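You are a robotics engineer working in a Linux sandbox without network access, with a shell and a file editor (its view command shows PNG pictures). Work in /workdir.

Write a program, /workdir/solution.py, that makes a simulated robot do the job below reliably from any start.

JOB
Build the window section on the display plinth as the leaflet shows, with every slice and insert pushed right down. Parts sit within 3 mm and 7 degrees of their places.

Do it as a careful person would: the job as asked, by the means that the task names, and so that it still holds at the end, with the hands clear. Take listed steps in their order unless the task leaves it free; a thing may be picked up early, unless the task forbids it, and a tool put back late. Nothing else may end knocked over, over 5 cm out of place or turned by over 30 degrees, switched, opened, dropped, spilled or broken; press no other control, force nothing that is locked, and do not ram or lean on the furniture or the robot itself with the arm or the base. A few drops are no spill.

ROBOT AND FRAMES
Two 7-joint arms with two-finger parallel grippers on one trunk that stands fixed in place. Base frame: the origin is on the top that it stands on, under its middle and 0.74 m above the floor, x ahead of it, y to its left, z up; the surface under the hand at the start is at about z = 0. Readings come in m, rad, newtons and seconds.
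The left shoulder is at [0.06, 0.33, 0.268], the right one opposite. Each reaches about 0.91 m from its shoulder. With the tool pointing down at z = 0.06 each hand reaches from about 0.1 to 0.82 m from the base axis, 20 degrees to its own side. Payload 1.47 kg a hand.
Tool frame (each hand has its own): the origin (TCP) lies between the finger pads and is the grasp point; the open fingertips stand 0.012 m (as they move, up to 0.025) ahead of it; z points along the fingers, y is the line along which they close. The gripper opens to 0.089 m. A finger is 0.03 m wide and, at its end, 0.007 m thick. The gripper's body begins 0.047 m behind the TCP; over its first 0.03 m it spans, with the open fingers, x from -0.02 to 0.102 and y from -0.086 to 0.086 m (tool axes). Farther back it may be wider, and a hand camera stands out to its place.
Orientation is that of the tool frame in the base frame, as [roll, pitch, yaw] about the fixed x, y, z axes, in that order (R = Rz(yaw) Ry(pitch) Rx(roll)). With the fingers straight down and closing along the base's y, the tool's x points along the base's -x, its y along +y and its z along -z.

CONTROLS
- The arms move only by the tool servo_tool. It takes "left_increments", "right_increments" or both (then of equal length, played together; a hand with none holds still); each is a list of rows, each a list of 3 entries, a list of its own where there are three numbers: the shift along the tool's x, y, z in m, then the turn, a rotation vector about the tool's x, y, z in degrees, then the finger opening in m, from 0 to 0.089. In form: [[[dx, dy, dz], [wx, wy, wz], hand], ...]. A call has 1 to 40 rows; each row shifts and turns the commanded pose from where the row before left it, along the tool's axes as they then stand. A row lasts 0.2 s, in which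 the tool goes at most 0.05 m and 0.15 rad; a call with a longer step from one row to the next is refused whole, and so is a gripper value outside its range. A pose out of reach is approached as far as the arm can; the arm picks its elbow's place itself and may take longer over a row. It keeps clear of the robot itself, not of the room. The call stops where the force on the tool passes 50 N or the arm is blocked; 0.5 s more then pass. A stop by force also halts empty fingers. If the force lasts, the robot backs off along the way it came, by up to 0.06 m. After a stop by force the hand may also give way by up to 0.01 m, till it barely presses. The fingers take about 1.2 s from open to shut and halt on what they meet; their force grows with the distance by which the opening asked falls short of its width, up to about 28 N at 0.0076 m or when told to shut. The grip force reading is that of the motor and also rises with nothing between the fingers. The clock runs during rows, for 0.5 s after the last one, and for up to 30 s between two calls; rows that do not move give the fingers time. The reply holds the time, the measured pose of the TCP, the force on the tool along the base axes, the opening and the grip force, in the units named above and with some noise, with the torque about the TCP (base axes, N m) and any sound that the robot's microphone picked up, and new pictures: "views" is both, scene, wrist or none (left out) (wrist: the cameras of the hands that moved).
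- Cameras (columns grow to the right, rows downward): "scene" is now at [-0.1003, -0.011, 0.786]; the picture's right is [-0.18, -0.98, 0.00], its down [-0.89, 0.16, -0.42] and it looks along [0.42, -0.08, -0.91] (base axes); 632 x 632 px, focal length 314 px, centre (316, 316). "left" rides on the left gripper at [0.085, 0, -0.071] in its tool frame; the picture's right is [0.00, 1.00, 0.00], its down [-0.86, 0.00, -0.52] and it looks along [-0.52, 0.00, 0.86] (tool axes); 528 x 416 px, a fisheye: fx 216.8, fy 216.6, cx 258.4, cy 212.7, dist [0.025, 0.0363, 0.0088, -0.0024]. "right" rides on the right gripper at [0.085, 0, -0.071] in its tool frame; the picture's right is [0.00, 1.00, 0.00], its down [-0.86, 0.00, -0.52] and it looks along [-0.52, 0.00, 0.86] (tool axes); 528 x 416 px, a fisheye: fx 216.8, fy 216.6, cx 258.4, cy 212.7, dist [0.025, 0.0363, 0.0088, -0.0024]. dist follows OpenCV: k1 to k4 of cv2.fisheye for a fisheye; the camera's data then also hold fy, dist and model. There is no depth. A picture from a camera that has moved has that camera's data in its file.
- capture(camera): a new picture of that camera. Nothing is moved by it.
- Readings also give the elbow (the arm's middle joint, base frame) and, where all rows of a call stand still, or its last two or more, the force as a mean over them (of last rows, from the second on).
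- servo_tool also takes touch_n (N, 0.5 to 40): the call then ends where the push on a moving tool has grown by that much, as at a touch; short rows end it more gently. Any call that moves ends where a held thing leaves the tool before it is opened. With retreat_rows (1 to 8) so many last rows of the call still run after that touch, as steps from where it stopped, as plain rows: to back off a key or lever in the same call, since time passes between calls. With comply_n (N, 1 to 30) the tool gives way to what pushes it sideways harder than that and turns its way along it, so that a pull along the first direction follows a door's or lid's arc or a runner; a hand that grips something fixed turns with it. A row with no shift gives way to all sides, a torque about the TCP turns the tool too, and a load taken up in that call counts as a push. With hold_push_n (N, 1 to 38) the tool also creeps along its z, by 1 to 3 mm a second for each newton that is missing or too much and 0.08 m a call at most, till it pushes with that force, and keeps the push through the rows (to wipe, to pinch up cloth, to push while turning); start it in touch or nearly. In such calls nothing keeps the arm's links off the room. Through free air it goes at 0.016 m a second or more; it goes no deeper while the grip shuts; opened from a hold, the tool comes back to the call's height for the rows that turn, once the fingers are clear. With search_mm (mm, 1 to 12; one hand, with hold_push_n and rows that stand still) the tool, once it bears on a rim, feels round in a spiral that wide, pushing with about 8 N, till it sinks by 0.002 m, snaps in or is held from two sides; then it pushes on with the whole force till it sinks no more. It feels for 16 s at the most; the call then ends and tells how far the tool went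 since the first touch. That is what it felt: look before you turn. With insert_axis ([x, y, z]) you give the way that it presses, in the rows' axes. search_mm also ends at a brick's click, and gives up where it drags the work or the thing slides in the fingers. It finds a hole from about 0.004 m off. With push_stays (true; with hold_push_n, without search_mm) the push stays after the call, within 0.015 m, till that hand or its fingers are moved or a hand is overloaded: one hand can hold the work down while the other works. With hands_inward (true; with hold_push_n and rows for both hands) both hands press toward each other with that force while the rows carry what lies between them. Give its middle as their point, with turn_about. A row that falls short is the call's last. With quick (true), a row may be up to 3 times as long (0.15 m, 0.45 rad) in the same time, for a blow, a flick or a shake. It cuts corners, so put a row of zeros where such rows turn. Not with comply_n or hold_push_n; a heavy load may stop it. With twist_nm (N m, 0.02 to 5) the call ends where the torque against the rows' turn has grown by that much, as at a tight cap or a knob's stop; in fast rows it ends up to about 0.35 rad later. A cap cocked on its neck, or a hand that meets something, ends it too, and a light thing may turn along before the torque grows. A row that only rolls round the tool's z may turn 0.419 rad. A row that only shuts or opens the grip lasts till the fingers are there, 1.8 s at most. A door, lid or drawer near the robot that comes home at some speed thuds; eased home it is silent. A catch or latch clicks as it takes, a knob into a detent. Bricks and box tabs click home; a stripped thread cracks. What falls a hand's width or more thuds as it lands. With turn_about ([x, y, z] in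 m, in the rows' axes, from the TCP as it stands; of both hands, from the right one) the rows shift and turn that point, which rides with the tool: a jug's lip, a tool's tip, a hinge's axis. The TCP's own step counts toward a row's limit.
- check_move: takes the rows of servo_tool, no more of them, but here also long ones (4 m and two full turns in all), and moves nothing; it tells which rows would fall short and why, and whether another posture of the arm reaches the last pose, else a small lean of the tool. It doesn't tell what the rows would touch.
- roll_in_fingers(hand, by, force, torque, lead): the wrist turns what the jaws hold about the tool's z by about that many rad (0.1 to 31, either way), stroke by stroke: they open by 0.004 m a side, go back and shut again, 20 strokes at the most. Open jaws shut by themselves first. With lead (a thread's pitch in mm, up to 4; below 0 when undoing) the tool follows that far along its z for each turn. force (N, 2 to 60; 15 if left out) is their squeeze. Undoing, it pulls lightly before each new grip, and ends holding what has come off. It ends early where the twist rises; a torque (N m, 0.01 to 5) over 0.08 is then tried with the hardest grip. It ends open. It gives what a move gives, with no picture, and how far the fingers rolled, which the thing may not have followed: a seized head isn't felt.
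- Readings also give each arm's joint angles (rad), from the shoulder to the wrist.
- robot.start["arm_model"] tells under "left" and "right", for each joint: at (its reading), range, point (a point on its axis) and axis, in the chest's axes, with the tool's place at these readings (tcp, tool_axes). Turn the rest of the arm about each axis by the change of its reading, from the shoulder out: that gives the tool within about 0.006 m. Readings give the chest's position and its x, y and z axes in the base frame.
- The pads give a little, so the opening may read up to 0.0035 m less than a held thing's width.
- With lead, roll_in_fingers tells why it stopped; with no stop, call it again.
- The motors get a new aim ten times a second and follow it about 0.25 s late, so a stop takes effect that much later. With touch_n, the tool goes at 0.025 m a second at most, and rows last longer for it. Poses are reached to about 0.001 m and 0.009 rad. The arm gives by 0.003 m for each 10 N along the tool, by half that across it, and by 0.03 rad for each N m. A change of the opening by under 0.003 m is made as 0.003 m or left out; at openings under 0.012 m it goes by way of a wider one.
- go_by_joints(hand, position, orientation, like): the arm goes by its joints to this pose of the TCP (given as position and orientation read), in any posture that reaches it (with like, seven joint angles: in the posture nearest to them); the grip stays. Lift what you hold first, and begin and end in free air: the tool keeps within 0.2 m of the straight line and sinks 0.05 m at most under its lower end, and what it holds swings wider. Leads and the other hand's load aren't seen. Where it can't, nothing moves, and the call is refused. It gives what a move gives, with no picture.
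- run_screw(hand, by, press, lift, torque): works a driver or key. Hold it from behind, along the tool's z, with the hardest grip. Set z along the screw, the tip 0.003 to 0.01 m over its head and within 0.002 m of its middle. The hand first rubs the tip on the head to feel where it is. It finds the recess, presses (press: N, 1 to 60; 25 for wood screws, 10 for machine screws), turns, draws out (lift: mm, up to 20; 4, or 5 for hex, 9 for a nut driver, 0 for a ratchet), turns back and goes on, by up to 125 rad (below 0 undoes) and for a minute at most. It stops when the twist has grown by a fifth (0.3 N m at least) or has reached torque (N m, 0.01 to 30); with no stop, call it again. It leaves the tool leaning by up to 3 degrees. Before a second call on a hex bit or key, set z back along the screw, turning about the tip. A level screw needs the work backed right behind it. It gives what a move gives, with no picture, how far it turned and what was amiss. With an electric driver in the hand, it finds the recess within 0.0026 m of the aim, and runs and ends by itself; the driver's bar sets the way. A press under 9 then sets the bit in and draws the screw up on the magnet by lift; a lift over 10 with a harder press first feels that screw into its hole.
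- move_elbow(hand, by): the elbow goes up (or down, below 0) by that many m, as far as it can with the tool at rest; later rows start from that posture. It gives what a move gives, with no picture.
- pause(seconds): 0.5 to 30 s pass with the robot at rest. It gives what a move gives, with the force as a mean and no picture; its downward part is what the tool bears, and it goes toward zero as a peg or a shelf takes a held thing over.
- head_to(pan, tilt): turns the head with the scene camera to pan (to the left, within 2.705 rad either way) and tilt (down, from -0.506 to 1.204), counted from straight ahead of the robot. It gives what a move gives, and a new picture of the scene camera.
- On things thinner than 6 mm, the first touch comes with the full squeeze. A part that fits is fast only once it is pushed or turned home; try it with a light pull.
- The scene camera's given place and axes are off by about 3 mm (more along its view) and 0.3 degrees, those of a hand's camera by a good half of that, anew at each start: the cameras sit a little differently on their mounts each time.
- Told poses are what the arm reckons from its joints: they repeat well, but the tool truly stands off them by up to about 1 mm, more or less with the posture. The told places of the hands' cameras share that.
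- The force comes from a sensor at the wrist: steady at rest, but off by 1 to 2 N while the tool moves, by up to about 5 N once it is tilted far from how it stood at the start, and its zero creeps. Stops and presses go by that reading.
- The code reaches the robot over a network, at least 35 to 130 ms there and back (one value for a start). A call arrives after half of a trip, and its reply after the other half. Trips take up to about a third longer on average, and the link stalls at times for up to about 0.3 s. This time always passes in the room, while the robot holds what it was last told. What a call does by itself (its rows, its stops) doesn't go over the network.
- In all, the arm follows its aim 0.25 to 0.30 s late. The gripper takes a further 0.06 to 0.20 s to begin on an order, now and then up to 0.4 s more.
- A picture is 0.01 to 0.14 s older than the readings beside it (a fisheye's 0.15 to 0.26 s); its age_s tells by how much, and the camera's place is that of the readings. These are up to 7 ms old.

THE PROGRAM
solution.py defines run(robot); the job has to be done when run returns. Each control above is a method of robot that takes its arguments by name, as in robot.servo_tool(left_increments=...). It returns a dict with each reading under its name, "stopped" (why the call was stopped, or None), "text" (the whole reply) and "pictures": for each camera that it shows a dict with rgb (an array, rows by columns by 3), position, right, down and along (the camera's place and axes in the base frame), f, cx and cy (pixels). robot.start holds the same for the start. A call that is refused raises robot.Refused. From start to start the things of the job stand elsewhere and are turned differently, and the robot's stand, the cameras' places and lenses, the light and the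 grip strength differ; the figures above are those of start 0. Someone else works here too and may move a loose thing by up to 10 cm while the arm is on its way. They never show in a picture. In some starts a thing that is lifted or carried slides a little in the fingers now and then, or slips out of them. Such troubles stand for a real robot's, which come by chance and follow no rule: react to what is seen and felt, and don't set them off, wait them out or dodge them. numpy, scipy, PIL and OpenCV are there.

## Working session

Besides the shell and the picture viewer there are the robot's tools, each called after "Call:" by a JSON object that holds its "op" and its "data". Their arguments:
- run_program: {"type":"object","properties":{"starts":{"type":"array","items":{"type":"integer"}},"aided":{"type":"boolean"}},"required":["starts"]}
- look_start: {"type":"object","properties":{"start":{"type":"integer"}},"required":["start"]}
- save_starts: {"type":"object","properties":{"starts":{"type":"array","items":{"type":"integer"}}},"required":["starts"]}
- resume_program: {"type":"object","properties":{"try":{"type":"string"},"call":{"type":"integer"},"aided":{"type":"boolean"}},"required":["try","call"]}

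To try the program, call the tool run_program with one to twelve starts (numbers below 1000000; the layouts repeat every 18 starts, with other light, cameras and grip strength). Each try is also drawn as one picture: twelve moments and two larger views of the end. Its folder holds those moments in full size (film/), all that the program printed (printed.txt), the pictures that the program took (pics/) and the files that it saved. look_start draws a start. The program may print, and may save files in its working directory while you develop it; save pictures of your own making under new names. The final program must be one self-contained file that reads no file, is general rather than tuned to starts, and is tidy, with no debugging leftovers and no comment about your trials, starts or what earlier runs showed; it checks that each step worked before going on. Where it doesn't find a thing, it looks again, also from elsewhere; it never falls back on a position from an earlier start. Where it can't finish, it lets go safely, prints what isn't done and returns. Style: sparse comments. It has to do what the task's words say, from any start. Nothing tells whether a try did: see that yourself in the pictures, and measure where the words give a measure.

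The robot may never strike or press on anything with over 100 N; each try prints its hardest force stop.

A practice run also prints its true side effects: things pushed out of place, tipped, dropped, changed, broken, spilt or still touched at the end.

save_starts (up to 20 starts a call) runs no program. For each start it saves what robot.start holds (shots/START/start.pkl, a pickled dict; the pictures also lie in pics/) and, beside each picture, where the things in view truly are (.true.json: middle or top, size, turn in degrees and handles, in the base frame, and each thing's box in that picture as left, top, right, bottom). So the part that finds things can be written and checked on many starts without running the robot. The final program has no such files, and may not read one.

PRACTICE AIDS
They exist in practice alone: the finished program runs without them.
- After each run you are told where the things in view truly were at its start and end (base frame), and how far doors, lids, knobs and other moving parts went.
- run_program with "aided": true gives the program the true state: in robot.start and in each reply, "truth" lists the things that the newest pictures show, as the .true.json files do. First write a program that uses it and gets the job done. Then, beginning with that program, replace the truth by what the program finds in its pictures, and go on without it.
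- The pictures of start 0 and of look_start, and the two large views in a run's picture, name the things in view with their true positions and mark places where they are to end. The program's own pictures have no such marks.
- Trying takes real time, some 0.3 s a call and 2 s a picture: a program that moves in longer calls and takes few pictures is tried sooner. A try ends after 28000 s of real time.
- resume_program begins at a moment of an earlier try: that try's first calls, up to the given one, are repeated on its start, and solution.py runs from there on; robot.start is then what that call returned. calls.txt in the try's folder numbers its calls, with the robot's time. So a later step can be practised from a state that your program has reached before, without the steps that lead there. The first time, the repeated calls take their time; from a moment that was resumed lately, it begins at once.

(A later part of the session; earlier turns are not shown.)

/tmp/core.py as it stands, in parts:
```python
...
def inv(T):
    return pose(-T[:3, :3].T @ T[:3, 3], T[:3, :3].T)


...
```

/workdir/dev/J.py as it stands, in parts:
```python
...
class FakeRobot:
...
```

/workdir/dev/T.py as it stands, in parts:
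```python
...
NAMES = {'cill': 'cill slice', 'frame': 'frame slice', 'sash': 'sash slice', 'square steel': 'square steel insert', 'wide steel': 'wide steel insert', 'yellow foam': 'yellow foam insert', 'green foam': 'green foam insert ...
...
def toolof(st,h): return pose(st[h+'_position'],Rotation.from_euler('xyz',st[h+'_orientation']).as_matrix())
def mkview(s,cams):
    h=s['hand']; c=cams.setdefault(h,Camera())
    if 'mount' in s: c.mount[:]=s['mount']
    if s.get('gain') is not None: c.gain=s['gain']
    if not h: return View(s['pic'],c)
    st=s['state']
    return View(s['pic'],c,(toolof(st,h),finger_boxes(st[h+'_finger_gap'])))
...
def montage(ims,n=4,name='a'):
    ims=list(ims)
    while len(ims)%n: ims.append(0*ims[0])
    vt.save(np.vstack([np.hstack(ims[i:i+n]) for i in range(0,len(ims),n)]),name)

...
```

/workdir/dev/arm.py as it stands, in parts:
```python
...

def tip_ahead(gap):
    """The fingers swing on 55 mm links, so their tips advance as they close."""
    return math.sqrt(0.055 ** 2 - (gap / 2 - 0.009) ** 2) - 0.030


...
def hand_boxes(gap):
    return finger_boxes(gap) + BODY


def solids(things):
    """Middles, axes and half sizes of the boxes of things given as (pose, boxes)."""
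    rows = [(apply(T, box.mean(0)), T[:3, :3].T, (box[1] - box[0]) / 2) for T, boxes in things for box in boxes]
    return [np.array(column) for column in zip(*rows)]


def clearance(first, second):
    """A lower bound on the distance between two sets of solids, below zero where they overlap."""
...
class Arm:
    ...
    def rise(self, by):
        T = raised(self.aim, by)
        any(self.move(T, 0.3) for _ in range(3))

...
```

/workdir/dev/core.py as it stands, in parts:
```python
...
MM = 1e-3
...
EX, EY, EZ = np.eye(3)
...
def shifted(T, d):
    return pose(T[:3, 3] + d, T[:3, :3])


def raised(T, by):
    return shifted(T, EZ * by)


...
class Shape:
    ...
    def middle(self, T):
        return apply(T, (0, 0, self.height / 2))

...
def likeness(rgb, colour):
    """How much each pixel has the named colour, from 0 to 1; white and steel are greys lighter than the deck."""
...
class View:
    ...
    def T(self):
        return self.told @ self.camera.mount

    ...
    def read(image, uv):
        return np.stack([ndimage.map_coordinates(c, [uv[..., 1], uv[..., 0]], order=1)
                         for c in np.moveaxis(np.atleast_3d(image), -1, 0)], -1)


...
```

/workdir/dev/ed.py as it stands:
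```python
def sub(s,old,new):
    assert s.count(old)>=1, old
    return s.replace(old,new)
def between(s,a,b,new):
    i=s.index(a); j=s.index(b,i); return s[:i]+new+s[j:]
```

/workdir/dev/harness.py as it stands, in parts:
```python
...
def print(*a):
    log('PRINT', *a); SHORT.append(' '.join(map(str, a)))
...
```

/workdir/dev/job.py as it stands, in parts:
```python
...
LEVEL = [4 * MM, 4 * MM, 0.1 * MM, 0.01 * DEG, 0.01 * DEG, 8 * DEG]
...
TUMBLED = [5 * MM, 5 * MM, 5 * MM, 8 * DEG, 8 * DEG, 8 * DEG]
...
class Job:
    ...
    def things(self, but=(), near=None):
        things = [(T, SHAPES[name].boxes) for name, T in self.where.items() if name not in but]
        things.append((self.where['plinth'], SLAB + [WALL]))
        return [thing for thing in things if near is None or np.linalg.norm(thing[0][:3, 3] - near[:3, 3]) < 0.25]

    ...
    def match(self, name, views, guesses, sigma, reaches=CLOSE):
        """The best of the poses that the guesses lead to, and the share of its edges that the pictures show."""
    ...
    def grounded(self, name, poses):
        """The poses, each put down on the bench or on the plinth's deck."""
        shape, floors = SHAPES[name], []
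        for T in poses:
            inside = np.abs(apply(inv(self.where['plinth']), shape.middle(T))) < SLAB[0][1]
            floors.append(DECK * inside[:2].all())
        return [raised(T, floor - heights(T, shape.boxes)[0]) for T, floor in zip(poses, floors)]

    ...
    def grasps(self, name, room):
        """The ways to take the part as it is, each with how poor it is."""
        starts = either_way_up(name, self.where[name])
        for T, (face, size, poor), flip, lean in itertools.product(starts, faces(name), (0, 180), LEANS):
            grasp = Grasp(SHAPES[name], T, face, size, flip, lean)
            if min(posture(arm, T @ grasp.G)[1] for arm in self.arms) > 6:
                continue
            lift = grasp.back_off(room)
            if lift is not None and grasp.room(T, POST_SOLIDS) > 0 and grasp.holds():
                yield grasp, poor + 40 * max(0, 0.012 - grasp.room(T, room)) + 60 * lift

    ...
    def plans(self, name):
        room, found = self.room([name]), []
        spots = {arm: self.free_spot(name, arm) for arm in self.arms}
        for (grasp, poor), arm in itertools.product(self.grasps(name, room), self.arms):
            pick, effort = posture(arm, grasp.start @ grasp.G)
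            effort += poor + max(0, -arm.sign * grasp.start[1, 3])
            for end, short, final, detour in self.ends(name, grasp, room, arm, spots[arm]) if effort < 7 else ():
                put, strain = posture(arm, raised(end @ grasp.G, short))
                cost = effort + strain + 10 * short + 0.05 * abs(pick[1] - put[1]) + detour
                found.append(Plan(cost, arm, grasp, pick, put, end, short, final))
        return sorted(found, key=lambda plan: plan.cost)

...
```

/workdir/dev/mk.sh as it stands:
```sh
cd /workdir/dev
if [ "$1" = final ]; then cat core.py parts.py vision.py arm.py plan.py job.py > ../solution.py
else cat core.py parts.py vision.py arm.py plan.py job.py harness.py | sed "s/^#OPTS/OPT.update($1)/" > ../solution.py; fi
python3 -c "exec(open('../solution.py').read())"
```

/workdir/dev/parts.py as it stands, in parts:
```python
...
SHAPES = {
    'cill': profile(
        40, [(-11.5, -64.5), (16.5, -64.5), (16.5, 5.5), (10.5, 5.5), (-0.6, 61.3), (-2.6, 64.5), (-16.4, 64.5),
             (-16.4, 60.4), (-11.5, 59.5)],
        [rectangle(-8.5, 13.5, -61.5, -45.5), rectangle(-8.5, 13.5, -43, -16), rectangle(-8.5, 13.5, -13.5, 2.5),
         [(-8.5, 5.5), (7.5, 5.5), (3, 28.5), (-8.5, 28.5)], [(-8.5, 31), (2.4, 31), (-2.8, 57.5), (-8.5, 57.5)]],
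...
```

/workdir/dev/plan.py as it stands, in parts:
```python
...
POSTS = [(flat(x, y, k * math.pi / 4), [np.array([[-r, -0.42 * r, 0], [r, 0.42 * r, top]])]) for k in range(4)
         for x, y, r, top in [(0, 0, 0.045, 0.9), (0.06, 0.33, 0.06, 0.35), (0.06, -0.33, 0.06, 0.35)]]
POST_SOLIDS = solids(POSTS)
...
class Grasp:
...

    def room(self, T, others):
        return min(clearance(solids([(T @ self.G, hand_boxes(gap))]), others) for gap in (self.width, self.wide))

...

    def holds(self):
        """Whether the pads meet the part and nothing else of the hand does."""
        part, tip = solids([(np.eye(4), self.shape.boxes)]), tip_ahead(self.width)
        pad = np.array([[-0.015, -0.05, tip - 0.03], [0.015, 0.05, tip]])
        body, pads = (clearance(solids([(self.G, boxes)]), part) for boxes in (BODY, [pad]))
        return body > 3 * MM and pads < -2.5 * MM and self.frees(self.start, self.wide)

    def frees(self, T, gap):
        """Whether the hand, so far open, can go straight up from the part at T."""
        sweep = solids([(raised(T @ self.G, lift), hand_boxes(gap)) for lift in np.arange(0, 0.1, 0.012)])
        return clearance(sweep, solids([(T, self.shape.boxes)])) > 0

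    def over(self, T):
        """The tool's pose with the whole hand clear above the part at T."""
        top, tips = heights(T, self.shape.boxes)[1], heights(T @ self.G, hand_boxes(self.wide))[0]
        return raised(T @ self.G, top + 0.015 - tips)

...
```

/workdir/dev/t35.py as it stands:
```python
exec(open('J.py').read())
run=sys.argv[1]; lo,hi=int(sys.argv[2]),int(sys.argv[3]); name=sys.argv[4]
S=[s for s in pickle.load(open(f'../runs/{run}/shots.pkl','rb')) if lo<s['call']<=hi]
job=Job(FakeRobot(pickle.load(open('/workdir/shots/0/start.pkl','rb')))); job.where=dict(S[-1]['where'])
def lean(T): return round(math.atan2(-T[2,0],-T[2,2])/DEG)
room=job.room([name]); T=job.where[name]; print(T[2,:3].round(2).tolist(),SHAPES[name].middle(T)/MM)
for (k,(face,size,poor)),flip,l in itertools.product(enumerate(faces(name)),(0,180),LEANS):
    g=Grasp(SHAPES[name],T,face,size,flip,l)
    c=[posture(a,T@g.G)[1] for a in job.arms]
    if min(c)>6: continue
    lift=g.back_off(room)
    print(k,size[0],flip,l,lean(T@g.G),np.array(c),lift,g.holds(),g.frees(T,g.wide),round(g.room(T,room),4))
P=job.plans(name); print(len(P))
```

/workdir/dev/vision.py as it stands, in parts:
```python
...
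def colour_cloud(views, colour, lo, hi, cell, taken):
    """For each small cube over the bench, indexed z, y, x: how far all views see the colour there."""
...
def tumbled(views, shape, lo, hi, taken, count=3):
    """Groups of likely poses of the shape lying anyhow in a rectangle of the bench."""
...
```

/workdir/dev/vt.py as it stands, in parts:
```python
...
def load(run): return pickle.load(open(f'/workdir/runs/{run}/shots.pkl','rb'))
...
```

```bash
cd /workdir/dev; mkdir -p old4; cp core.py parts.py vision.py arm.py plan.py job.py harness.py old4/
python3 - <<'E'
from ed import *
s=open('arm.py').read()
s=sub(s,'''def tip_ahead(gap):''','''def drawn_back(tool, by):
    """The tool raised by so much along the slot between its fingers."""
    up = EZ - tool[:3, 1] * tool[2, 1]
    return shifted(tool, up * by / up[2])


def tip_ahead(gap):''')
s=sub(s,'''        T = raised(self.aim, by)
        any(''','''        T = drawn_back(self.aim, by)
        any(''')
open('arm.py','w').write(s)
s=open('plan.py').read()
s=between(s,'    def room(self, T, others):','    def holds(self):','''    def room(self, T, others, lift=0.0):
        tool = drawn_back(T @ self.G, lift)
        return min(clearance(solids([(tool, hand_boxes(gap))]), others) for gap in (self.width, self.wide))

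    def back_off(self, others):
        """Hold the part higher up, as far as the bench and its neighbours demand; tells how far."""
        for lift in np.arange(0, 25, 0.5) * MM:
            if self.room(self.start, others, lift) > 1.2 * MM:
                self.G = inv(self.start) @ drawn_back(self.start @ self.G, lift)
                return lift
        return None

    def sweep(self, T, gap):
        """What the hand, so far open, passes through on its way to or from the part at T."""
        return solids([(drawn_back(T @ self.G, lift), hand_boxes(gap)) for lift in np.arange(0, 0.1, 0.012)])

''')
s=between(s,'    def frees(self, T, gap):','    def over(self, T):','''    def frees(self, T, gap):
        return clearance(self.sweep(T, gap), solids([(T, self.shape.boxes)])) > 0

''')
s=sub(s,"return raised(T @ self.G, top + 0.015 - tips)","return drawn_back(T @ self.G, top + 0.015 - tips)")
open('plan.py','w').write(s)
s=open('job.py').read()
s=sub(s,'''            if lift is not None and grasp.room(T, POST_SOLIDS) > 0 and grasp.holds():
                yield''','''            if lift is None or grasp.room(T, POST_SOLIDS) < 0 or not grasp.holds():
                continue
            if clearance(grasp.sweep(T, grasp.wide), room) > 0:
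                yield''')
s=sub(s,'''            effort += poor + max(0, -arm.sign * grasp.start[1, 3])
''','''            effort += poor + np.interp(-arm.sign * grasp.start[1, 3], [0, 0.2, 0.6], [0, 0.2, 5])
''')
open('job.py','w').write(s)
E
cat J.py; time python3 t35.py 037_start52 273 285 sash | awk '$NF!="" ' | grep -c "True True"; python3 t35.py 037_start52 273 285 sash | tail -1
```

```text
exec(open('/workdir/dev/T.py').read())
for f in ['plan','job']: exec(open(f'/workdir/dev/{f}.py').read())
class FakeRobot:
    def __init__(s,start): s.start=start
def snapjob(f):
    st=pickle.load(open('/workdir/shots/0/start.pkl','rb'))
    job=Job(FakeRobot(st))
    mine, arms, k, tr = pickle.load(open(f,'rb'))
    job.__dict__.update(mine); job.arm = job.arms[k]
    for arm, d in zip(job.arms, arms):
        arm.camera.__dict__.update(d.pop('camera')); arm.__dict__.update(d)
    return job
18
7
real	0m1.642s
user	0m1.555s
sys	0m0.158s
```

```bash
cd /workdir/dev; cat t37.py; cat mkeps.py
```

```text
exec(open('J.py').read())
E=pickle.load(open('../v/eps.pkl','rb'))
job=Job(FakeRobot(pickle.load(open('/workdir/shots/0/start.pkl','rb'))))
sel=[int(a) for a in sys.argv[1:]] or range(len(E))
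def lean(T): return round(math.atan2(-T[2,0],-T[2,2])/DEG)
def side(T): k=np.argmax(np.abs(T[2,:3])); return '-+'[int(T[2,k]>0)]+'xyz'[k]
for i in sel:
    d=E[i]; t=d['t']; name=d['name']; shape=SHAPES[name]
    cams={}; views=[mkview(s,cams) for s in d['first']]; job.where=dict(d['first'][0]['where']); job.where.pop(name,None)
    if d['run'][:3]=='031':
        for e in E[:i]:
            if e['run']==d['run']: job.where.pop(e['name'],None)
    t0=time.time(); area=d['p'][:2]+[[-0.16],[0.16]]
    T,q=job.search(name,views,area); q0=q
    if q>0.3 and (q<0.65 or not upright(T) or T[2,3]>8*MM):
        views+=[mkview(s,cams) for s in d['second']]; G=look_alikes(shape,T)
        T,q=job.match(name,views,G+job.grounded(name,G),LOOSE)
    t1=time.time()
    if d['run'][:3] in ('031','035'):
        for n in SEATS:
            if n==name: break
            job.where[n]=job.seats(n)[0]
    job.where[name]=either_way_up(name,T)[0]
    P=job.plans(name)
    print(i,d['run'],name,f'q {q0:.2f} {q:.2f} err {(shape.middle(T)-t["centre"])/MM} {side(T)} tilt {t["tilt"]} {t1-t0:.0f}s {time.time()-t1:.0f}s n {len(P)}',
      *[f'| {p.cost:.1f} {p.arm.side[0]} w{p.grasp.width/MM:.0f} {lean(p.pick[0])}>{lean(p.put[0])} {side(p.end)} s{p.short/MM:.0f} {"F" if p.final else ""}' for p in P[:1]],flush=True)
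exec(open('J.py').read())
import os
E=[]
for d in pickle.load(open('../v/drops.pkl','rb')): E.append(dict(name=d['name'],first=d['first'],second=d['second'],t=d['t'],run='031_%s'%d['st'],p=d['p']))
for run in sorted(glob.glob('../runs/*')):
    if os.path.basename(run)<'035' or not os.path.exists(run+'/shots.pkl'): continue
    A=pickle.load(open(run+'/shots.pkl','rb')); groups=[]; prev=False
    for s in A:
        hit='around/circle' in s['tag'] and not s['tag'].endswith('end') and 'review' not in s['tag']
        if hit:
            name=[n for n in SEATS if s['tag'].endswith(' '+n)][-1]; second=name in s['where']
            if not prev or (groups[-1]['second'] and not second) or (not second and len(groups[-1]['first'])>=4): groups.append(dict(name=name,first=[],second=[],run=os.path.basename(run)))
            groups[-1]['second' if second else 'first'].append(s)
        prev=hit
    seen=[]
    for g in groups:
        if not g['first']: continue
        g['t']=t=(g['first']+g['second'])[-1]['truth'].get(NAMES[g['name']])
        g['p']=np.mean([toolof(s['state'],s['hand'])[:3,3] for s in g['first']],0)
        if not t or np.abs(g['p'][:2]-t['centre'][:2]).max()>0.15: continue
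        if any(n==g['name'] and np.linalg.norm(np.subtract(c,t['centre']))<0.012 for n,c in seen): continue
        seen.append((g['name'],t['centre'])); E.append(g)
for e in E:
    for s in e['first']+e['second']:
        W=s['where']
        if np.abs(W['plinth'][:3,:3].T@W['plinth'][:3,:3]-np.eye(3)).max()>1e-6: W['plinth']=flat(*W['plinth'][:2,3],-math.pi/2)
pickle.dump(E,open('../v/eps.pkl','wb')); print(len(E))
```

```bash
cd /workdir/dev; sh mk.sh "slips={'cill':1,'frame':1,'sash':1},last='sash'"; (python3 t37.py > ../v/t37.txt 2>&1 &) ; sleep 1; echo ok
```

```text
ok
```

Call:
{"op": "run_program", "data": {"starts": [52,49,46,55,58,61], "aided": true}}

```text
start 52: the program ran to its end; ended at 675 s after 422 calls; force stops 0; side effects: none; picture: runs/038_start52/film.png
truly, at the start (base frame, m): cill slice middle [0.43, 0.155, 0.02], turned -92.0 degrees; frame slice middle [0.193, -0.301, 0.025], turned 104.0 degrees; sash slice middle [0.345, 0.313, 0.03], turned -125.0 degrees; bead slice middle [0.417, -0.439, 0.045], turned -122.0 degrees; glazing slice middle [0.464, -0.302, 0.038], turned 125.0 degrees; square steel insert middle [0.483, -0.4, 0.037], turned 75.0 degrees; wide steel insert middle [0.488, 0.343, 0.042], turned -26.0 degrees; yellow foam insert middle [0.515, 0.022, 0.04], turned 0.0 degrees; green foam insert middle [0.515, -0.02, 0.045], turned 0.0 degrees; blue glazing bridge middle [0.515, -0.06, 0.052], turned -90.0 degrees; display plinth middle [0.36, -0.05, 0.016], turned -90.0 degrees; insert holder middle [0.515, -0.02, 0.011], turned -90.0 degrees; leaflet middle [0.668, 0.039, 0.133], turned -87.0 degrees
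truly, at the end (base frame, m): cill slice middle [0.459, 0.2, 0.065], turned 135.0 degrees; frame slice middle [0.193, -0.301, 0.025], turned 104.0 degrees; sash slice middle [0.345, 0.313, 0.03], turned -125.0 degrees; bead slice middle [0.417, -0.439, 0.045], turned -122.0 degrees; glazing slice middle [0.464, -0.302, 0.038], turned 125.0 degrees; square steel insert middle [0.483, -0.4, 0.037], turned 75.0 degrees; wide steel insert middle [0.488, 0.343, 0.042], turned -26.0 degrees; yellow foam insert middle [0.515, 0.022, 0.04], turned 0.0 degrees; green foam insert middle [0.515, -0.02, 0.045], turned 0.0 degrees; blue glazing bridge middle [0.515, -0.06, 0.052], turned -90.0 degrees
cill: the carry was cut short; cill: it is not to be seen; cill: it is not to be seen; cill: it is not to be seen; cill: it is not to be seen; cill: it is not to be seen; cill: it is not to be seen; Stopped: the cill could not be fitted | built 0 real 883

start 49: the program ran to its end; ended at 765 s after 417 calls; force stops 0; side effects: none; picture: runs/038_start49/film.png
truly, at the start (base frame, m): cill slice middle [0.461, 0.074, 0.02], turned 106.0 degrees; frame slice middle [0.235, -0.357, 0.025], turned -164.0 degrees; sash slice middle [0.198, 0.132, 0.03], turned 70.0 degrees; bead slice middle [0.45, -0.509, 0.045], turned -96.0 degrees; glazing slice middle [0.409, -0.352, 0.038], turned -134.0 degrees; square steel insert middle [0.493, -0.317, 0.037], turned 27.0 degrees; wide steel insert middle [0.482, 0.254, 0.042], turned -79.0 degrees; yellow foam insert middle [0.536, -0.159, 0.04], turned -15.0 degrees; green foam insert middle [0.525, -0.2, 0.045], turned -15.0 degrees; blue glazing bridge middle [0.515, -0.238, 0.052], turned -105.0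 degrees; display plinth middle [0.36, -0.15, 0.016], turned -90.0 degrees; insert holder middle [0.525, -0.2, 0.011], turned -105.0 degrees; leaflet middle [0.707, -0.219, 0.133], turned -85.0 degrees
truly, at the end (base frame, m): cill slice middle [0.334, -0.485, 0.065], turned -135.0 degrees; frame slice middle [0.235, -0.357, 0.025], turned -164.0 degrees; sash slice middle [0.198, 0.132, 0.03], turned 70.0 degrees; bead slice middle [0.45, -0.509, 0.045], turned -96.0 degrees; glazing slice middle [0.409, -0.352, 0.038], turned -134.0 degrees; square steel insert middle [0.493, -0.317, 0.037], turned 27.0 degrees; wide steel insert middle [0.482, 0.254, 0.042], turned -79.0 degrees; yellow foam insert middle [0.536, -0.159, 0.04], turned -15.0 degrees; green foam insert middle [0.525, -0.2, 0.045], turned -15.0 degrees; blue glazing bridge middle [0.515, -0.238, 0.052], turned -105.0 degrees
FORCED cill; cill: the carry was cut short; cill: it is not to be seen; cill: it is not to be seen; cill: it is not to be seen; cill: it is not to be seen; cill: it is not to be seen; cill: it is not to be seen; Stopped: the cill could not be fitted | built 0 real 960

start 46: the program ran to its end; ended at 353 s after 203 calls; force stops 0; side effects: none; picture: runs/038_start46/film.png
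truly, at the start (base frame, m): cill slice middle [0.333, 0.126, 0.02], turned -63.0 degrees; frame slice middle [0.408, -0.373, 0.025], turned 92.0 degrees; sash slice middle [0.247, 0.285, 0.03], turned 14.0 degrees; bead slice middle [0.378, -0.483, 0.045], turned -84.0 degrees; glazing slice middle [0.453, -0.245, 0.038], turned 28.0 degrees; square steel insert middle [0.295, -0.501, 0.037], turned 29.0 degrees; wide steel insert middle [0.472, 0.277, 0.042], turned -122.0 degrees; yellow foam insert middle [0.465, -0.028, 0.04], turned 0.0 degrees; green foam insert middle [0.465, -0.07, 0.045], turned 0.0 degrees; blue glazing bridge middle [0.465, -0.11, 0.052], turned -90.0 degrees; display plinth middle [0.31, -0.1, 0.016], turned -90.0 degrees; insert holder middle [0.465, -0.07, 0.011], turned -90.0 degrees; leaflet middle [0.64, -0.166, 0.133], turned -81.0 degrees
truly, at the end (base frame, m): cill slice middle [0.318, -0.004, 0.038], turned -90.0 degrees; frame slice middle [0.288, -0.058, 0.043], turned -90.0 degrees; sash slice middle [0.273, -0.108, 0.048], turned -90.0 degrees; bead slice middle [0.378, -0.483, 0.045], turned -84.0 degrees; glazing slice middle [0.453, -0.245, 0.038], turned 28.0 degrees; square steel insert middle [0.295, -0.501, 0.037], turned 29.0 degrees; yellow foam insert middle [0.465, -0.028, 0.04], turned 0.0 degrees; green foam insert middle [0.465, -0.07, 0.045], turned 0.0 degrees; blue glazing bridge middle [0.465, -0.11, 0.052], turned -90.0 degrees; display plinth middle [0.31, -0.1, 0.016], turned -90.0 degrees; insert holder middle [0.465, -0.07, 0.011], turned -90.0 degrees; leaflet middle [0.64, -0.166, 0.133], turned -81.0 degrees
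FORCED cill; cill: it slipped out of the fingers; frame: it is not where it was; FORCED sash; sash: the carry was cut short | built 3 real 493

start 55: the program ran to its end; ended at 854 s after 451 calls; force stops 0; side effects: none; picture: runs/038_start55/film.png
truly, at the start (base frame, m): cill slice middle [0.313, 0.069, 0.02], turned -54.0 degrees; frame slice middle [0.231, -0.336, 0.025], turned 17.0 degrees; sash slice middle [0.344, 0.197, 0.03], turned -162.0 degrees; bead slice middle [0.353, -0.409, 0.045], turned -66.0 degrees; glazing slice middle [0.436, -0.366, 0.038], turned 157.0 degrees; square steel insert middle [0.295, -0.538, 0.037], turned 152.0 degrees; wide steel insert middle [0.378, 0.35, 0.042], turned 65.0 degrees; yellow foam insert middle [0.516, -0.043, 0.04], turned 5.0 degrees; green foam insert middle [0.52, -0.085, 0.045], turned 5.0 degrees; blue glazing bridge middle [0.523, -0.125, 0.052], turned -85.0 degrees; display plinth middle [0.36, -0.15, 0.016], turned -90.0 degrees; insert holder middle [0.52, -0.085, 0.011], turned -85.0 degrees; leaflet middle [0.693, -0.207, 0.133], turned -93.0 degrees
truly, at the end (base frame, m): cill slice middle [0.418, 0.081, 0.065], turned 135.0 degrees; frame slice middle [0.231, -0.336, 0.025], turned 17.0 degrees; sash slice middle [0.342, 0.205, 0.03], turned -162.0 degrees; bead slice middle [0.353, -0.409, 0.045], turned -66.0 degrees; glazing slice middle [0.436, -0.366, 0.038], turned 157.0 degrees; square steel insert middle [0.295, -0.538, 0.037], turned 152.0 degrees; wide steel insert middle [0.378, 0.35, 0.042], turned 65.0 degrees; yellow foam insert middle [0.516, -0.043, 0.04], turned 5.0 degrees; green foam insert middle [0.52, -0.085, 0.045], turned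 5.0 degrees; blue glazing bridge middle [0.523, -0.125, 0.052], turned -85.0 degrees; leaflet middle [0.693, -0.207, 0.133], turned -93.0 degrees; insert holder middle [0.52, -0.085, 0.011], turned -85.0 degrees; display plinth middle [0.36, -0.15, 0.016], turned -90.0 degrees
FORCED cill; cill: the carry was cut short; cill: it is not to be seen; cill: it is not to be seen; cill: it is not to be seen; cill: it is not to be seen; cill: it is not to be seen; cill: it is not to be seen; Stopped: the cill could not be fitted | built 0 real 1014

start 58: the program ran to its end; ended at 332 s after 208 calls; force stops 0; side effects: none; picture: runs/038_start58/film.png
truly, at the start (base frame, m): cill slice middle [0.366, 0.111, 0.02], turned -97.0 degrees; frame slice middle [0.225, -0.304, 0.025], turned 6.0 degrees; sash slice middle [0.127, 0.205, 0.03], turned -88.0 degrees; bead slice middle [0.385, -0.446, 0.045], turned -122.0 degrees; glazing slice middle [0.407, -0.327, 0.038], turned 6.0 degrees; square steel insert middle [0.266, -0.401, 0.037], turned 31.0 degrees; wide steel insert middle [0.438, 0.26, 0.042], turned -11.0 degrees; yellow foam insert middle [0.465, -0.028, 0.04], turned 0.0 degrees; green foam insert middle [0.465, -0.07, 0.045], turned 0.0 degrees; blue glazing bridge middle [0.465, -0.11, 0.052], turned -90.0 degrees; insert holder middle [0.465, -0.07, 0.011], turned -90.0 degrees; leaflet middle [0.631, -0.091, 0.133], turned -84.0 degrees; display plinth middle [0.31, -0.1, 0.016], turned -90.0 degrees
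truly, at the end (base frame, m): cill slice middle [0.317, -0.004, 0.038], turned -90.0 degrees; frame slice middle [0.288, -0.059, 0.043], turned -90.0 degrees; sash slice middle [0.273, -0.109, 0.048], turned -90.0 degrees; bead slice middle [0.385, -0.446, 0.045], turned -122.0 degrees; glazing slice middle [0.408, -0.327, 0.038], turned 5.0 degrees; square steel insert middle [0.266, -0.401, 0.037], turned 31.0 degrees; wide steel insert middle [0.438, 0.26, 0.042], turned -11.0 degrees; yellow foam insert middle [0.465, -0.028, 0.04], turned 0.0 degrees; green foam insert middle [0.465, -0.07, 0.045], turned 0.0 degrees; blue glazing bridge middle [0.465, -0.11, 0.052], turned -90.0 degrees; display plinth middle [0.31, -0.1, 0.016], turned -90.0 degrees; insert holder middle [0.465, -0.07, 0.011], turned -90.0 degrees; leaflet middle [0.631, -0.091, 0.133], turned -84.0 degrees
FORCED cill; cill: it slipped out of the fingers; FORCED frame; frame: the carry was cut short; sash: it is not where it was | built 3 real 491

start 61: the program ran to its end; ended at 671 s after 389 calls; force stops 0; side effects: none; picture: runs/038_start61/film.png
truly, at the start (base frame, m): cill slice middle [0.361, 0.108, 0.02], turned -97.0 degrees; frame slice middle [0.253, -0.344, 0.025], turned 114.0 degrees; sash slice middle [0.215, 0.174, 0.03], turned -111.0 degrees; bead slice middle [0.405, -0.411, 0.045], turned -91.0 degrees; glazing slice middle [0.507, -0.242, 0.038], turned 47.0 degrees; square steel insert middle [0.445, -0.481, 0.037], turned 7.0 degrees; wide steel insert middle [0.47, 0.207, 0.042], turned 66.0 degrees; yellow foam insert middle [0.497, -0.077, 0.04], turned 8.0 degrees; green foam insert middle [0.502, -0.119, 0.045], turned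 8.0 degrees; blue glazing bridge middle [0.508, -0.158, 0.052], turned -82.0 degrees; display plinth middle [0.31, -0.1, 0.016], turned -90.0 degrees; insert holder middle [0.502, -0.119, 0.011], turned -82.0 degrees; leaflet middle [0.663, -0.151, 0.133], turned -89.0 degrees
truly, at the end (base frame, m): cill slice middle [0.38, -0.32, 0.065], turned 135.0 degrees; frame slice middle [0.253, -0.344, 0.025], turned 114.0 degrees; sash slice middle [0.215, 0.174, 0.03], turned -111.0 degrees; bead slice middle [0.405, -0.411, 0.045], turned -91.0 degrees; glazing slice middle [0.507, -0.242, 0.038], turned 47.0 degrees; square steel insert middle [0.445, -0.481, 0.037], turned 7.0 degrees; wide steel insert middle [0.47, 0.207, 0.042], turned 66.0 degrees; yellow foam insert middle [0.497, -0.077, 0.04], turned 8.0 degrees; green foam insert middle [0.502, -0.119, 0.045], turned 8.0 degrees; blue glazing bridge middle [0.508, -0.158, 0.052], turned -82.0 degrees
cill: the carry was cut short; cill: it is not to be seen; cill: it is not to be seen; cill: it is not to be seen; cill: it is not to be seen; cill: it is not to be seen; cill: it is not to be seen; Stopped: the cill could not be fitted | built 0 real 838
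```

```bash
cd /workdir/dev; grep -v "locate" ../runs/038_start52/log.txt | cut -c1-220 | head -50; echo; cat ../v/t37.txt | cut -c1-170 | awk '{print}' | grep -c "n 0"; cat t36.py
```

```text
[61 85]   match prepare leaflet 18 q 0.52 moved [ 7.9 -5.8 10.9 -0.   2.6  1.4] err [-24.   -1.3  -0.5] -0.0
[61 85] right err [-0.4  0.1  0. ] yaw -0.0 tilt 0/0 mount [ 0.3 -0.2 -2.5]
[61 85] left err [-1.1  0.3  0. ] yaw -0.1 tilt 0/0 mount [ 0.8  0.3 -0.5]
[63 85] --- cill left cost 0.0 w 0.028 lean 0->0 yaw 178->180 short 0 final True up 1
[65 120]   match take cill 1 q 0.86 moved [ 0.  -0.2  0.  -0.   0.  -0. ] err [-0.6  0.3  0. ] yaw 0.3 tilt 0/0
[71 128]   track cill slid [ 0.2 -0.   0.2 -0.1 -0.3  0.1] q 0.79 err [-1.4 -0.1 -0.4] yaw -0.1 tilt 0/0 gap 27.90
[72 128]    stop: stopped in row 6 (left hand): the held thing left the tool; the comman z 94.90
[73 132] PRINT cill: the carry was cut short
[85 150]   search cill q 0.72 err [-1.4  0.2  0.5] yaw 4.3 tilt 90/90
[97 174]   match find cill 8 q 0.66 moved [-0.1 -0.4  0.  -0.1  1.   0.1] err [-1.8  0.3  0.7] yaw 26.3 tilt 89/90
[99 174] --- cill left cost 18.2 w 0.04 lean 43->-45 yaw 170->135 short 0 final False up 0
[106 194]   match take cill 2 q 0.80 moved [ 0.   0.3 -0.2  0.1 -0.7 -0.1] err [-1.5  0.1  0.5] yaw 11.4 tilt 90/90
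[111 201]   track cill slid [ 0.   0.   0.  -0.1 -0.4  0.1] q 0.81 err [-0.6  0.1  0.5] yaw 12.8 tilt 90/90 gap 39.90
[113 207]   track cill slid [-0.   0.1  0.3 -0.  -3.4  0. ] q 0.50 err [-1.   0.3  0.2] yaw 0.6 tilt 90/90 gap 39.90
[115 209]   track cill slid [ 1.1  0.3  0.3 -0.  -0.9  0.3] q 0.74 err [-0.7 -0.6 -0.2] yaw -0.1 tilt 90/90 gap 39.90
[115 209]   sight cill [0. 0. 0. 0. 0. 0.] q [0.06]
[119 215]    lever [0. 0.] limit 12
[120 216]   track cill slid [ 0.2  0.1  0.  -0.1 -0.1 -0.1] q 0.92 err [-0.4 -0.4 -0.2] yaw -0.1 tilt 90/90 gap 39.90
[133 233]    no go left [458.7 169.4 170. ] 90 circle
[137 233]    no go left [428.7 199.4 170. ] 0 circle
[137 233]   search cill q 0.46 err [119.8 -16.4  14.7] yaw -133.4 tilt 93/90
[144 245]    no go left [621.2 226.  235.7] -135 circle
[148 245]    no go left [621.2 141.2 235.7] 135 circle
[152 245]    no go left [536.3 141.2 235.7] 45 circle
[156 245]    no go left [300. 520. 300.] 90 park
[160 258]    no go right [536.3 141.2 235.7] 45 circle
[164 258]    no go right [536.3 226.  235.7] -45 circle
[168 258]    no go right [621.2 226.  235.7] -135 circle
[172 258]    no go right [621.2 141.2 235.7] 135 circle
[172 258]   match find cill 3 q 0.35 moved [  5.   14.8   2.   -1.1  -2.6 178.2] err [123.9 -15.1   0.3] yaw 47.3 tilt 91/90
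[172 258] PRINT cill: it is not to be seen
[222 329]   search cill q 0.21 err [-481.2 -539.2    2.4] yaw -143.8 tilt 89/90
[222 329] PRINT cill: it is not to be seen
[272 414]   search cill q 0.20 err [ 121.2 -286.1  -45. ] yaw -132.7 tilt 0/90
[272 414] PRINT cill: it is not to be seen
[322 500]   search cill q 0.21 err [-469.5 -494.1  -48.1] yaw 44.9 tilt 147/90
[322 500] PRINT cill: it is not to be seen
[372 587]   search cill q 0.24 err [-475.7 -529.7   -5.5] yaw 26.4 tilt 90/90
[372 587] PRINT cill: it is not to be seen
[422 674]   search cill q 0.23 err [-474.7 -532.1    7.5] yaw -148.3 tilt 87/90
[422 674] PRINT cill: it is not to be seen
[422 674] PRINT Stopped: the cill could not be fitted

1
exec(open('J.py').read())
ims=[]
for run,name in [a.split(':') for a in sys.argv[1:]]:
    A=pickle.load(open(f'../runs/{run}/shots.pkl','rb'))
    S=[s for s in A if 'around' in s['tag'] and s['tag'].endswith(name)][-4:]
    print(run,[s['call'] for s in S],S[-1]['truth'][NAMES[name]])
    for s in S:
        v=mkview(s,{}); ims.append(np.clip(v.rgb,0,255).astype(np.uint8)[:340,60:460].copy())
    while len(ims)%4: ims.append(0*ims[0])
montage(ims)
```

```bash
cd /workdir/dev; cat T.py; python3 - <<'E'
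exec(open('J.py').read())
ims=[]
for run in ['038_start52','038_start49','038_start55','038_start61']:
    A=pickle.load(open(f'../runs/{run}/shots.pkl','rb'))
    k=max(i for i,s in enumerate(A) if 'lower' in s['tag'])
    S=[s for s in A[k+1:k+5] if 'around' in s['tag'] and 'cill' not in s['where']]
    print(run,[s['call'] for s in S],S[-1]['truth'][NAMES['cill']])
    for s in S:
        v=mkview(s,{}); ims.append(np.clip(v.rgb,0,255).astype(np.uint8)[:340,60:460].copy())
    while len(ims)%4: ims.append(0*ims[0])
montage(ims)
E
grep "n 0" ../v/t37.txt
```

```text
import sys,time,pickle,glob
for f in ['core','parts','vision','arm']: exec(open(f'/workdir/dev/{f}.py').read())
import vt
np.set_printoptions(precision=1,suppress=True,linewidth=200)
NAMES = {'cill': 'cill slice', 'frame': 'frame slice', 'sash': 'sash slice', 'square steel': 'square steel insert', 'wide steel': 'wide steel insert', 'yellow foam': 'yellow foam insert', 'green foam': 'green foam insert', 'glazing': 'glazing slice', 'bridge': 'blue glazing bridge', 'bead': 'bead slice', 'plinth': 'display plinth'}
def tpose(st,n):
    t=vt.truth(st)[NAMES.get(n,n)]; return flat(*t['centre'][:2],t['yaw']*DEG,t['foot_top_z'][0])
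NAMES.update(holder='insert holder',leaflet='leaflet')
def toolof(st,h): return pose(st[h+'_position'],Rotation.from_euler('xyz',st[h+'_orientation']).as_matrix())
def mkview(s,cams):
    h=s['hand']; c=cams.setdefault(h,Camera())
    if 'mount' in s: c.mount[:]=s['mount']
    if s.get('gain') is not None: c.gain=s['gain']
    if not h: return View(s['pic'],c)
    st=s['state']
    return View(s['pic'],c,(toolof(st,h),finger_boxes(st[h+'_finger_gap'])))
def err(T,Q,turns=1): return np.r_[(T[:2,3]-Q[:2,3])*1e3, wrap(yaw_of(T)-yaw_of(Q),2*math.pi/turns)/DEG]
def dpose(A,B):
    D=inv(B)@A; return np.r_[D[:3,3]/MM,rotvec(D[:3,:3])/DEG]
def overlay(v,shape,T,size=70,k=3,blockers=(),c=None):
    idx,P,g,d,w,_=measure(v,shape,T,2,blockers)
    c=v.project(shape.middle(T)) if c is None else c
    x,y=np.clip(c.astype(int),size,np.array(v.rgb.shape[1::-1])-size)
    im=cv2.resize(np.clip(v.rgb[y-size:y+size,x-size:x+size],0,255).astype(np.uint8),None,fx=k,fy=k,interpolation=cv2.INTER_CUBIC)
    for p,dd,ww in zip(v.project(P),d,w):
        q=((p-[x-size,y-size]+0.5)*k-0.5).round().astype(int)
        cv2.circle(im,tuple(map(int,q)),0,(0,255,255) if abs(dd)<0.8 and ww>0.25 else (255,0,255),-1)
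    return im
def montage(ims,n=4,name='a'):
    ims=list(ims)
    while len(ims)%n: ims.append(0*ims[0])
    vt.save(np.vstack([np.hstack(ims[i:i+n]) for i in range(0,len(ims),n)]),name)

_truth=vt.truth
def fulltruth(run):
    st=int(run.split('start')[1]); T=_truth(st)
    for s in pickle.load(open(run+'/shots.pkl','rb')):
        for t in s.get('state',{}).get('truth',[]): T.setdefault(t['name'],t)
    vt.truth=lambda st: T
038_start52 [126, 129] {'name': 'cill slice', 'centre': [0.459, 0.2, 0.065], 'size': [0.033, 0.129, 0.04], 'yaw': 135.0, 'tilt': 90, 'foot_top_z': [0.0, 0.129]}
038_start49 [132, 135, 138, 141] {'name': 'cill slice', 'centre': [0.334, -0.485, 0.065], 'size': [0.033, 0.129, 0.04], 'yaw': -135.0, 'tilt': 90, 'foot_top_z': [0.0, 0.129]}
038_start55 [130, 133, 136, 139] {'name': 'cill slice', 'centre': [0.418, 0.081, 0.065], 'size': [0.033, 0.129, 0.04], 'yaw': 135.0, 'tilt': 90, 'foot_top_z': [0.0, 0.129]}
038_start61 [130, 133, 136, 139] {'name': 'cill slice', 'centre': [0.38, -0.32, 0.065], 'size': [0.033, 0.129, 0.04], 'yaw': 135.0, 'tilt': 90, 'foot_top_z': [0.0, 0.129]}
20 031_4 bridge q 0.61 0.62 err [0.5 0.2 0.2] +x tilt 90 3s 1s n 0
```

View /workdir/v/a.png

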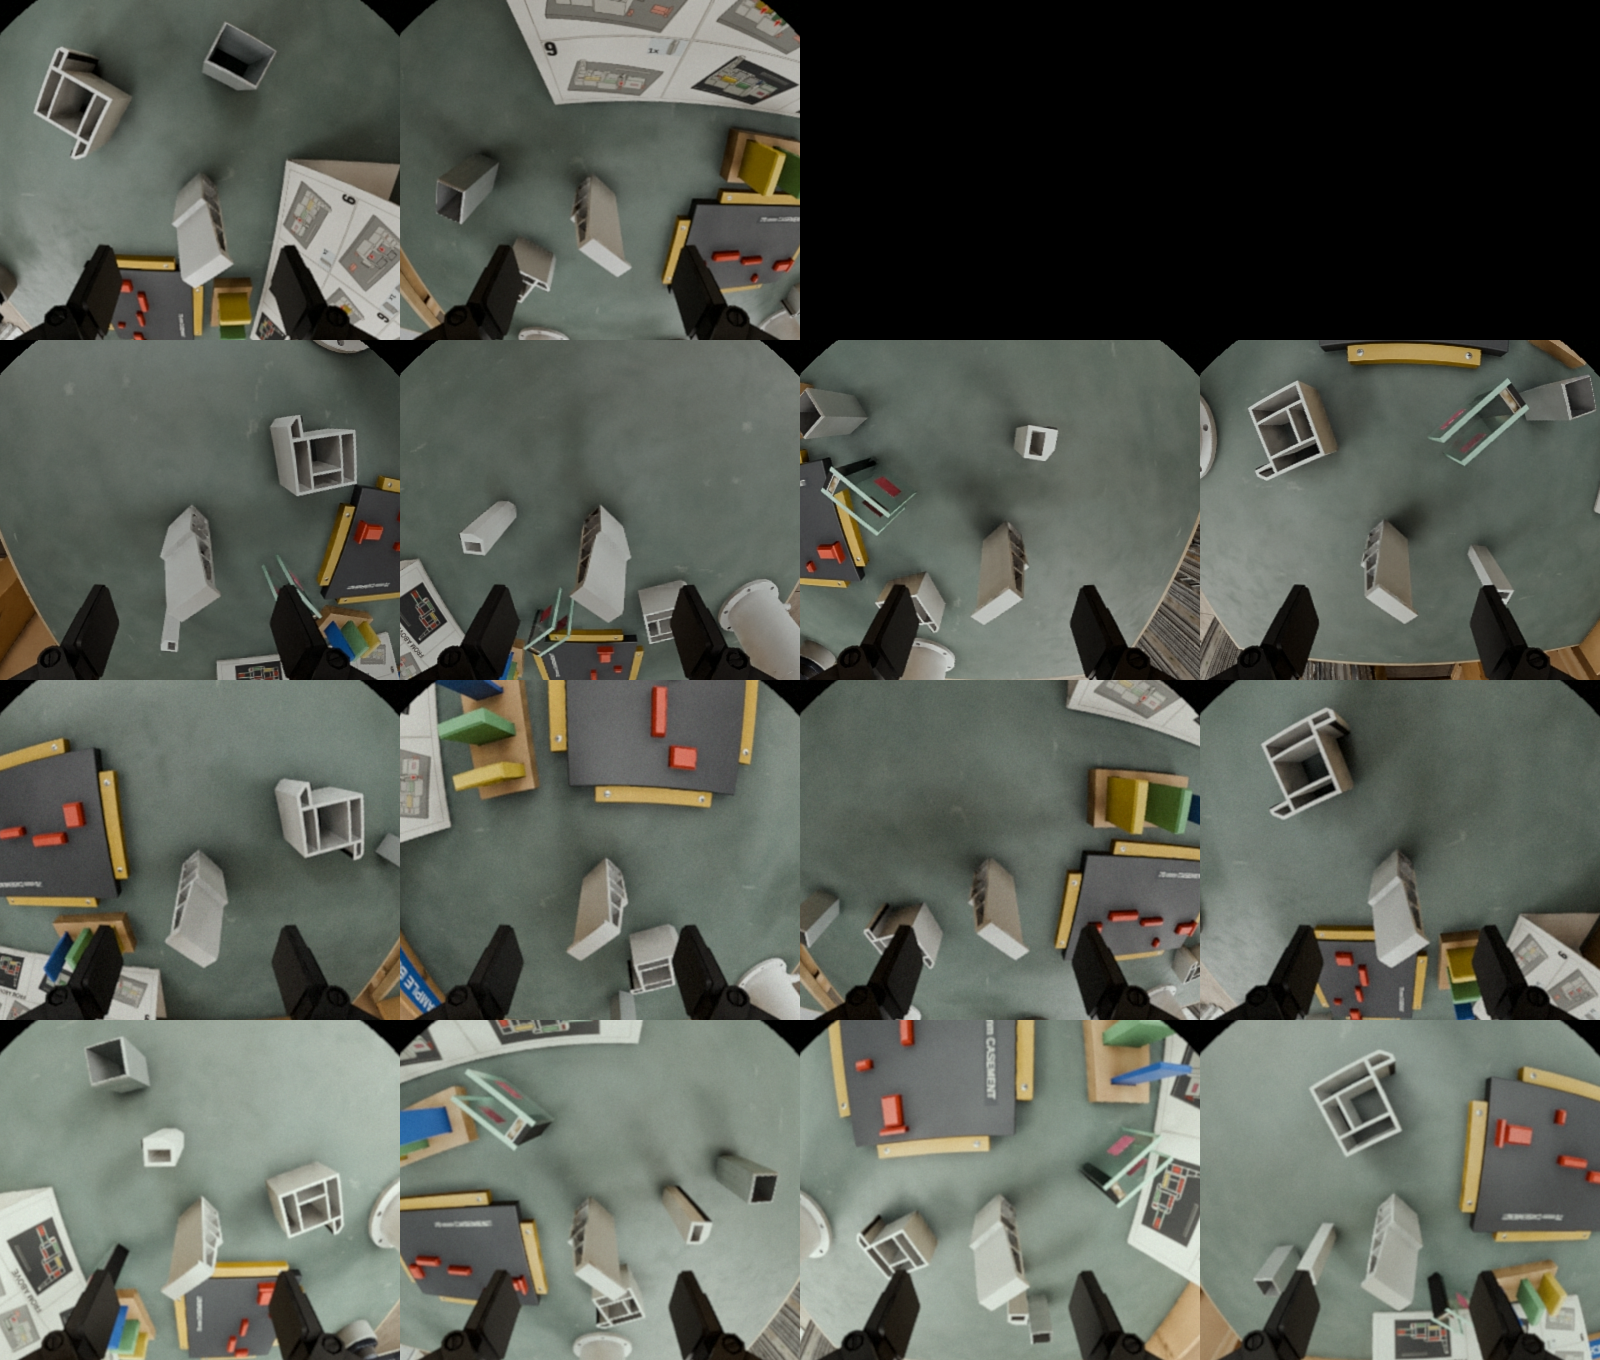

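```bash
cd /workdir/dev; cat > t40.py <<'E'
exec(open('J.py').read())
job=Job(FakeRobot(pickle.load(open('/workdir/shots/0/start.pkl','rb'))))
ims=[]
for run in ['038_start52','038_start49','038_start55','038_start61']:
    A=pickle.load(open(f'../runs/{run}/shots.pkl','rb'))
    k=max(i for i,s in enumerate(A) if 'lower' in s['tag'])
    S=[s for s in A[k+1:k+5] if 'around' in s['tag'] and 'cill' not in s['where']]
    t=S[-1]['truth'][NAMES['cill']]; cams={}; views=[mkview(s,cams) for s in S]; job.where=dict(S[0]['where'])
    shape=SHAPES['cill']; T0=toolof(A[k]['state'],A[k]['hand'])@A[k]['held']
    print(run,'known',job.match('cill',views,[T0],LEVEL)[1])
    area=shape.middle(T0)[:2]+[[-0.16],[0.16]]
    for G in tumbled(views,shape,*area,job.things(['cill'])+POSTS):
        T,q=job.match('cill',views,G+job.grounded('cill',G),TUMBLED)
        print('  ',(shape.middle(G[0])-t['centre'])/MM,G[0][2,:3].round(2).tolist(),len(G),round(q,2),(shape.middle(T)-t['centre'])/MM)
    cloud=colour_cloud(views,'white',*area,3*MM,job.things(['cill'])+POSTS)
    c=cloud.shape[1]//2
    ims+=[cv2.cvtColor(cv2.resize((np.vstack([cloud[::-1,c],cloud[::-1,:,c][:,:cloud.shape[2]]])*255).astype(np.uint8),(400,400),interpolation=0),cv2.COLOR_GRAY2RGB)]
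    ims+=[cv2.cvtColor((likeness(views[0].rgb,'white')*255).astype(np.uint8)[:400,60:460].copy(),cv2.COLOR_GRAY2RGB)]
montage(ims)
E
python3 t40.py
```

```text
038_start52 known 0.6536605886717722
   [121.7  -1.2  15.5] [0.07, -1.0, 0.05] 4 0.35 [123.1   0.3   3.2]
   [123.  -19.   15.9] [0.07, -1.0, -0.03] 4 0.41 [124.6 -19.1  16.5]
   [-7.4 -7.9  0.4] [-0.0, 1.0, -0.05] 4 0.41 [-9.8 -6.  -1.2]
038_start49 known 0.5395623641573382
   [-3.1  0.6  0. ] [0.1, 1.0, -0.01] 4 0.27 [-4.4  0.9 -3. ]
   [-82.6  84.7  12.2] [-0.05, 0.93, -0.37] 4 0.2 [-82.1  81.3   9.6]
038_start55 known 0.44035791789585926
   [ 0.8 -4.2 -0.2] [-0.01, 1.0, 0.04] 4 0.29 [ 1.1 -4.7 -3.4]
   [139.9 -99.4  15.1] [-0.08, -1.0, 0.03] 4 0.2 [ 140.9 -105.6   -3.4]
038_start61 known 0.42687581755886345
   [-4.6 -0.   1.3] [-0.18, 0.98, -0.1] 4 0.23 [-2.9 -1.2  1.7]
   [138.8  67.6  67.7] [-1.0, -0.06, -0.04] 4 0.21 [143.2  75.2 -41.4]
   [-49.4  -6.6  46.8] [0.18, -0.06, 0.98] 4 0.09 [-50.4  -7.  -36. ]
```

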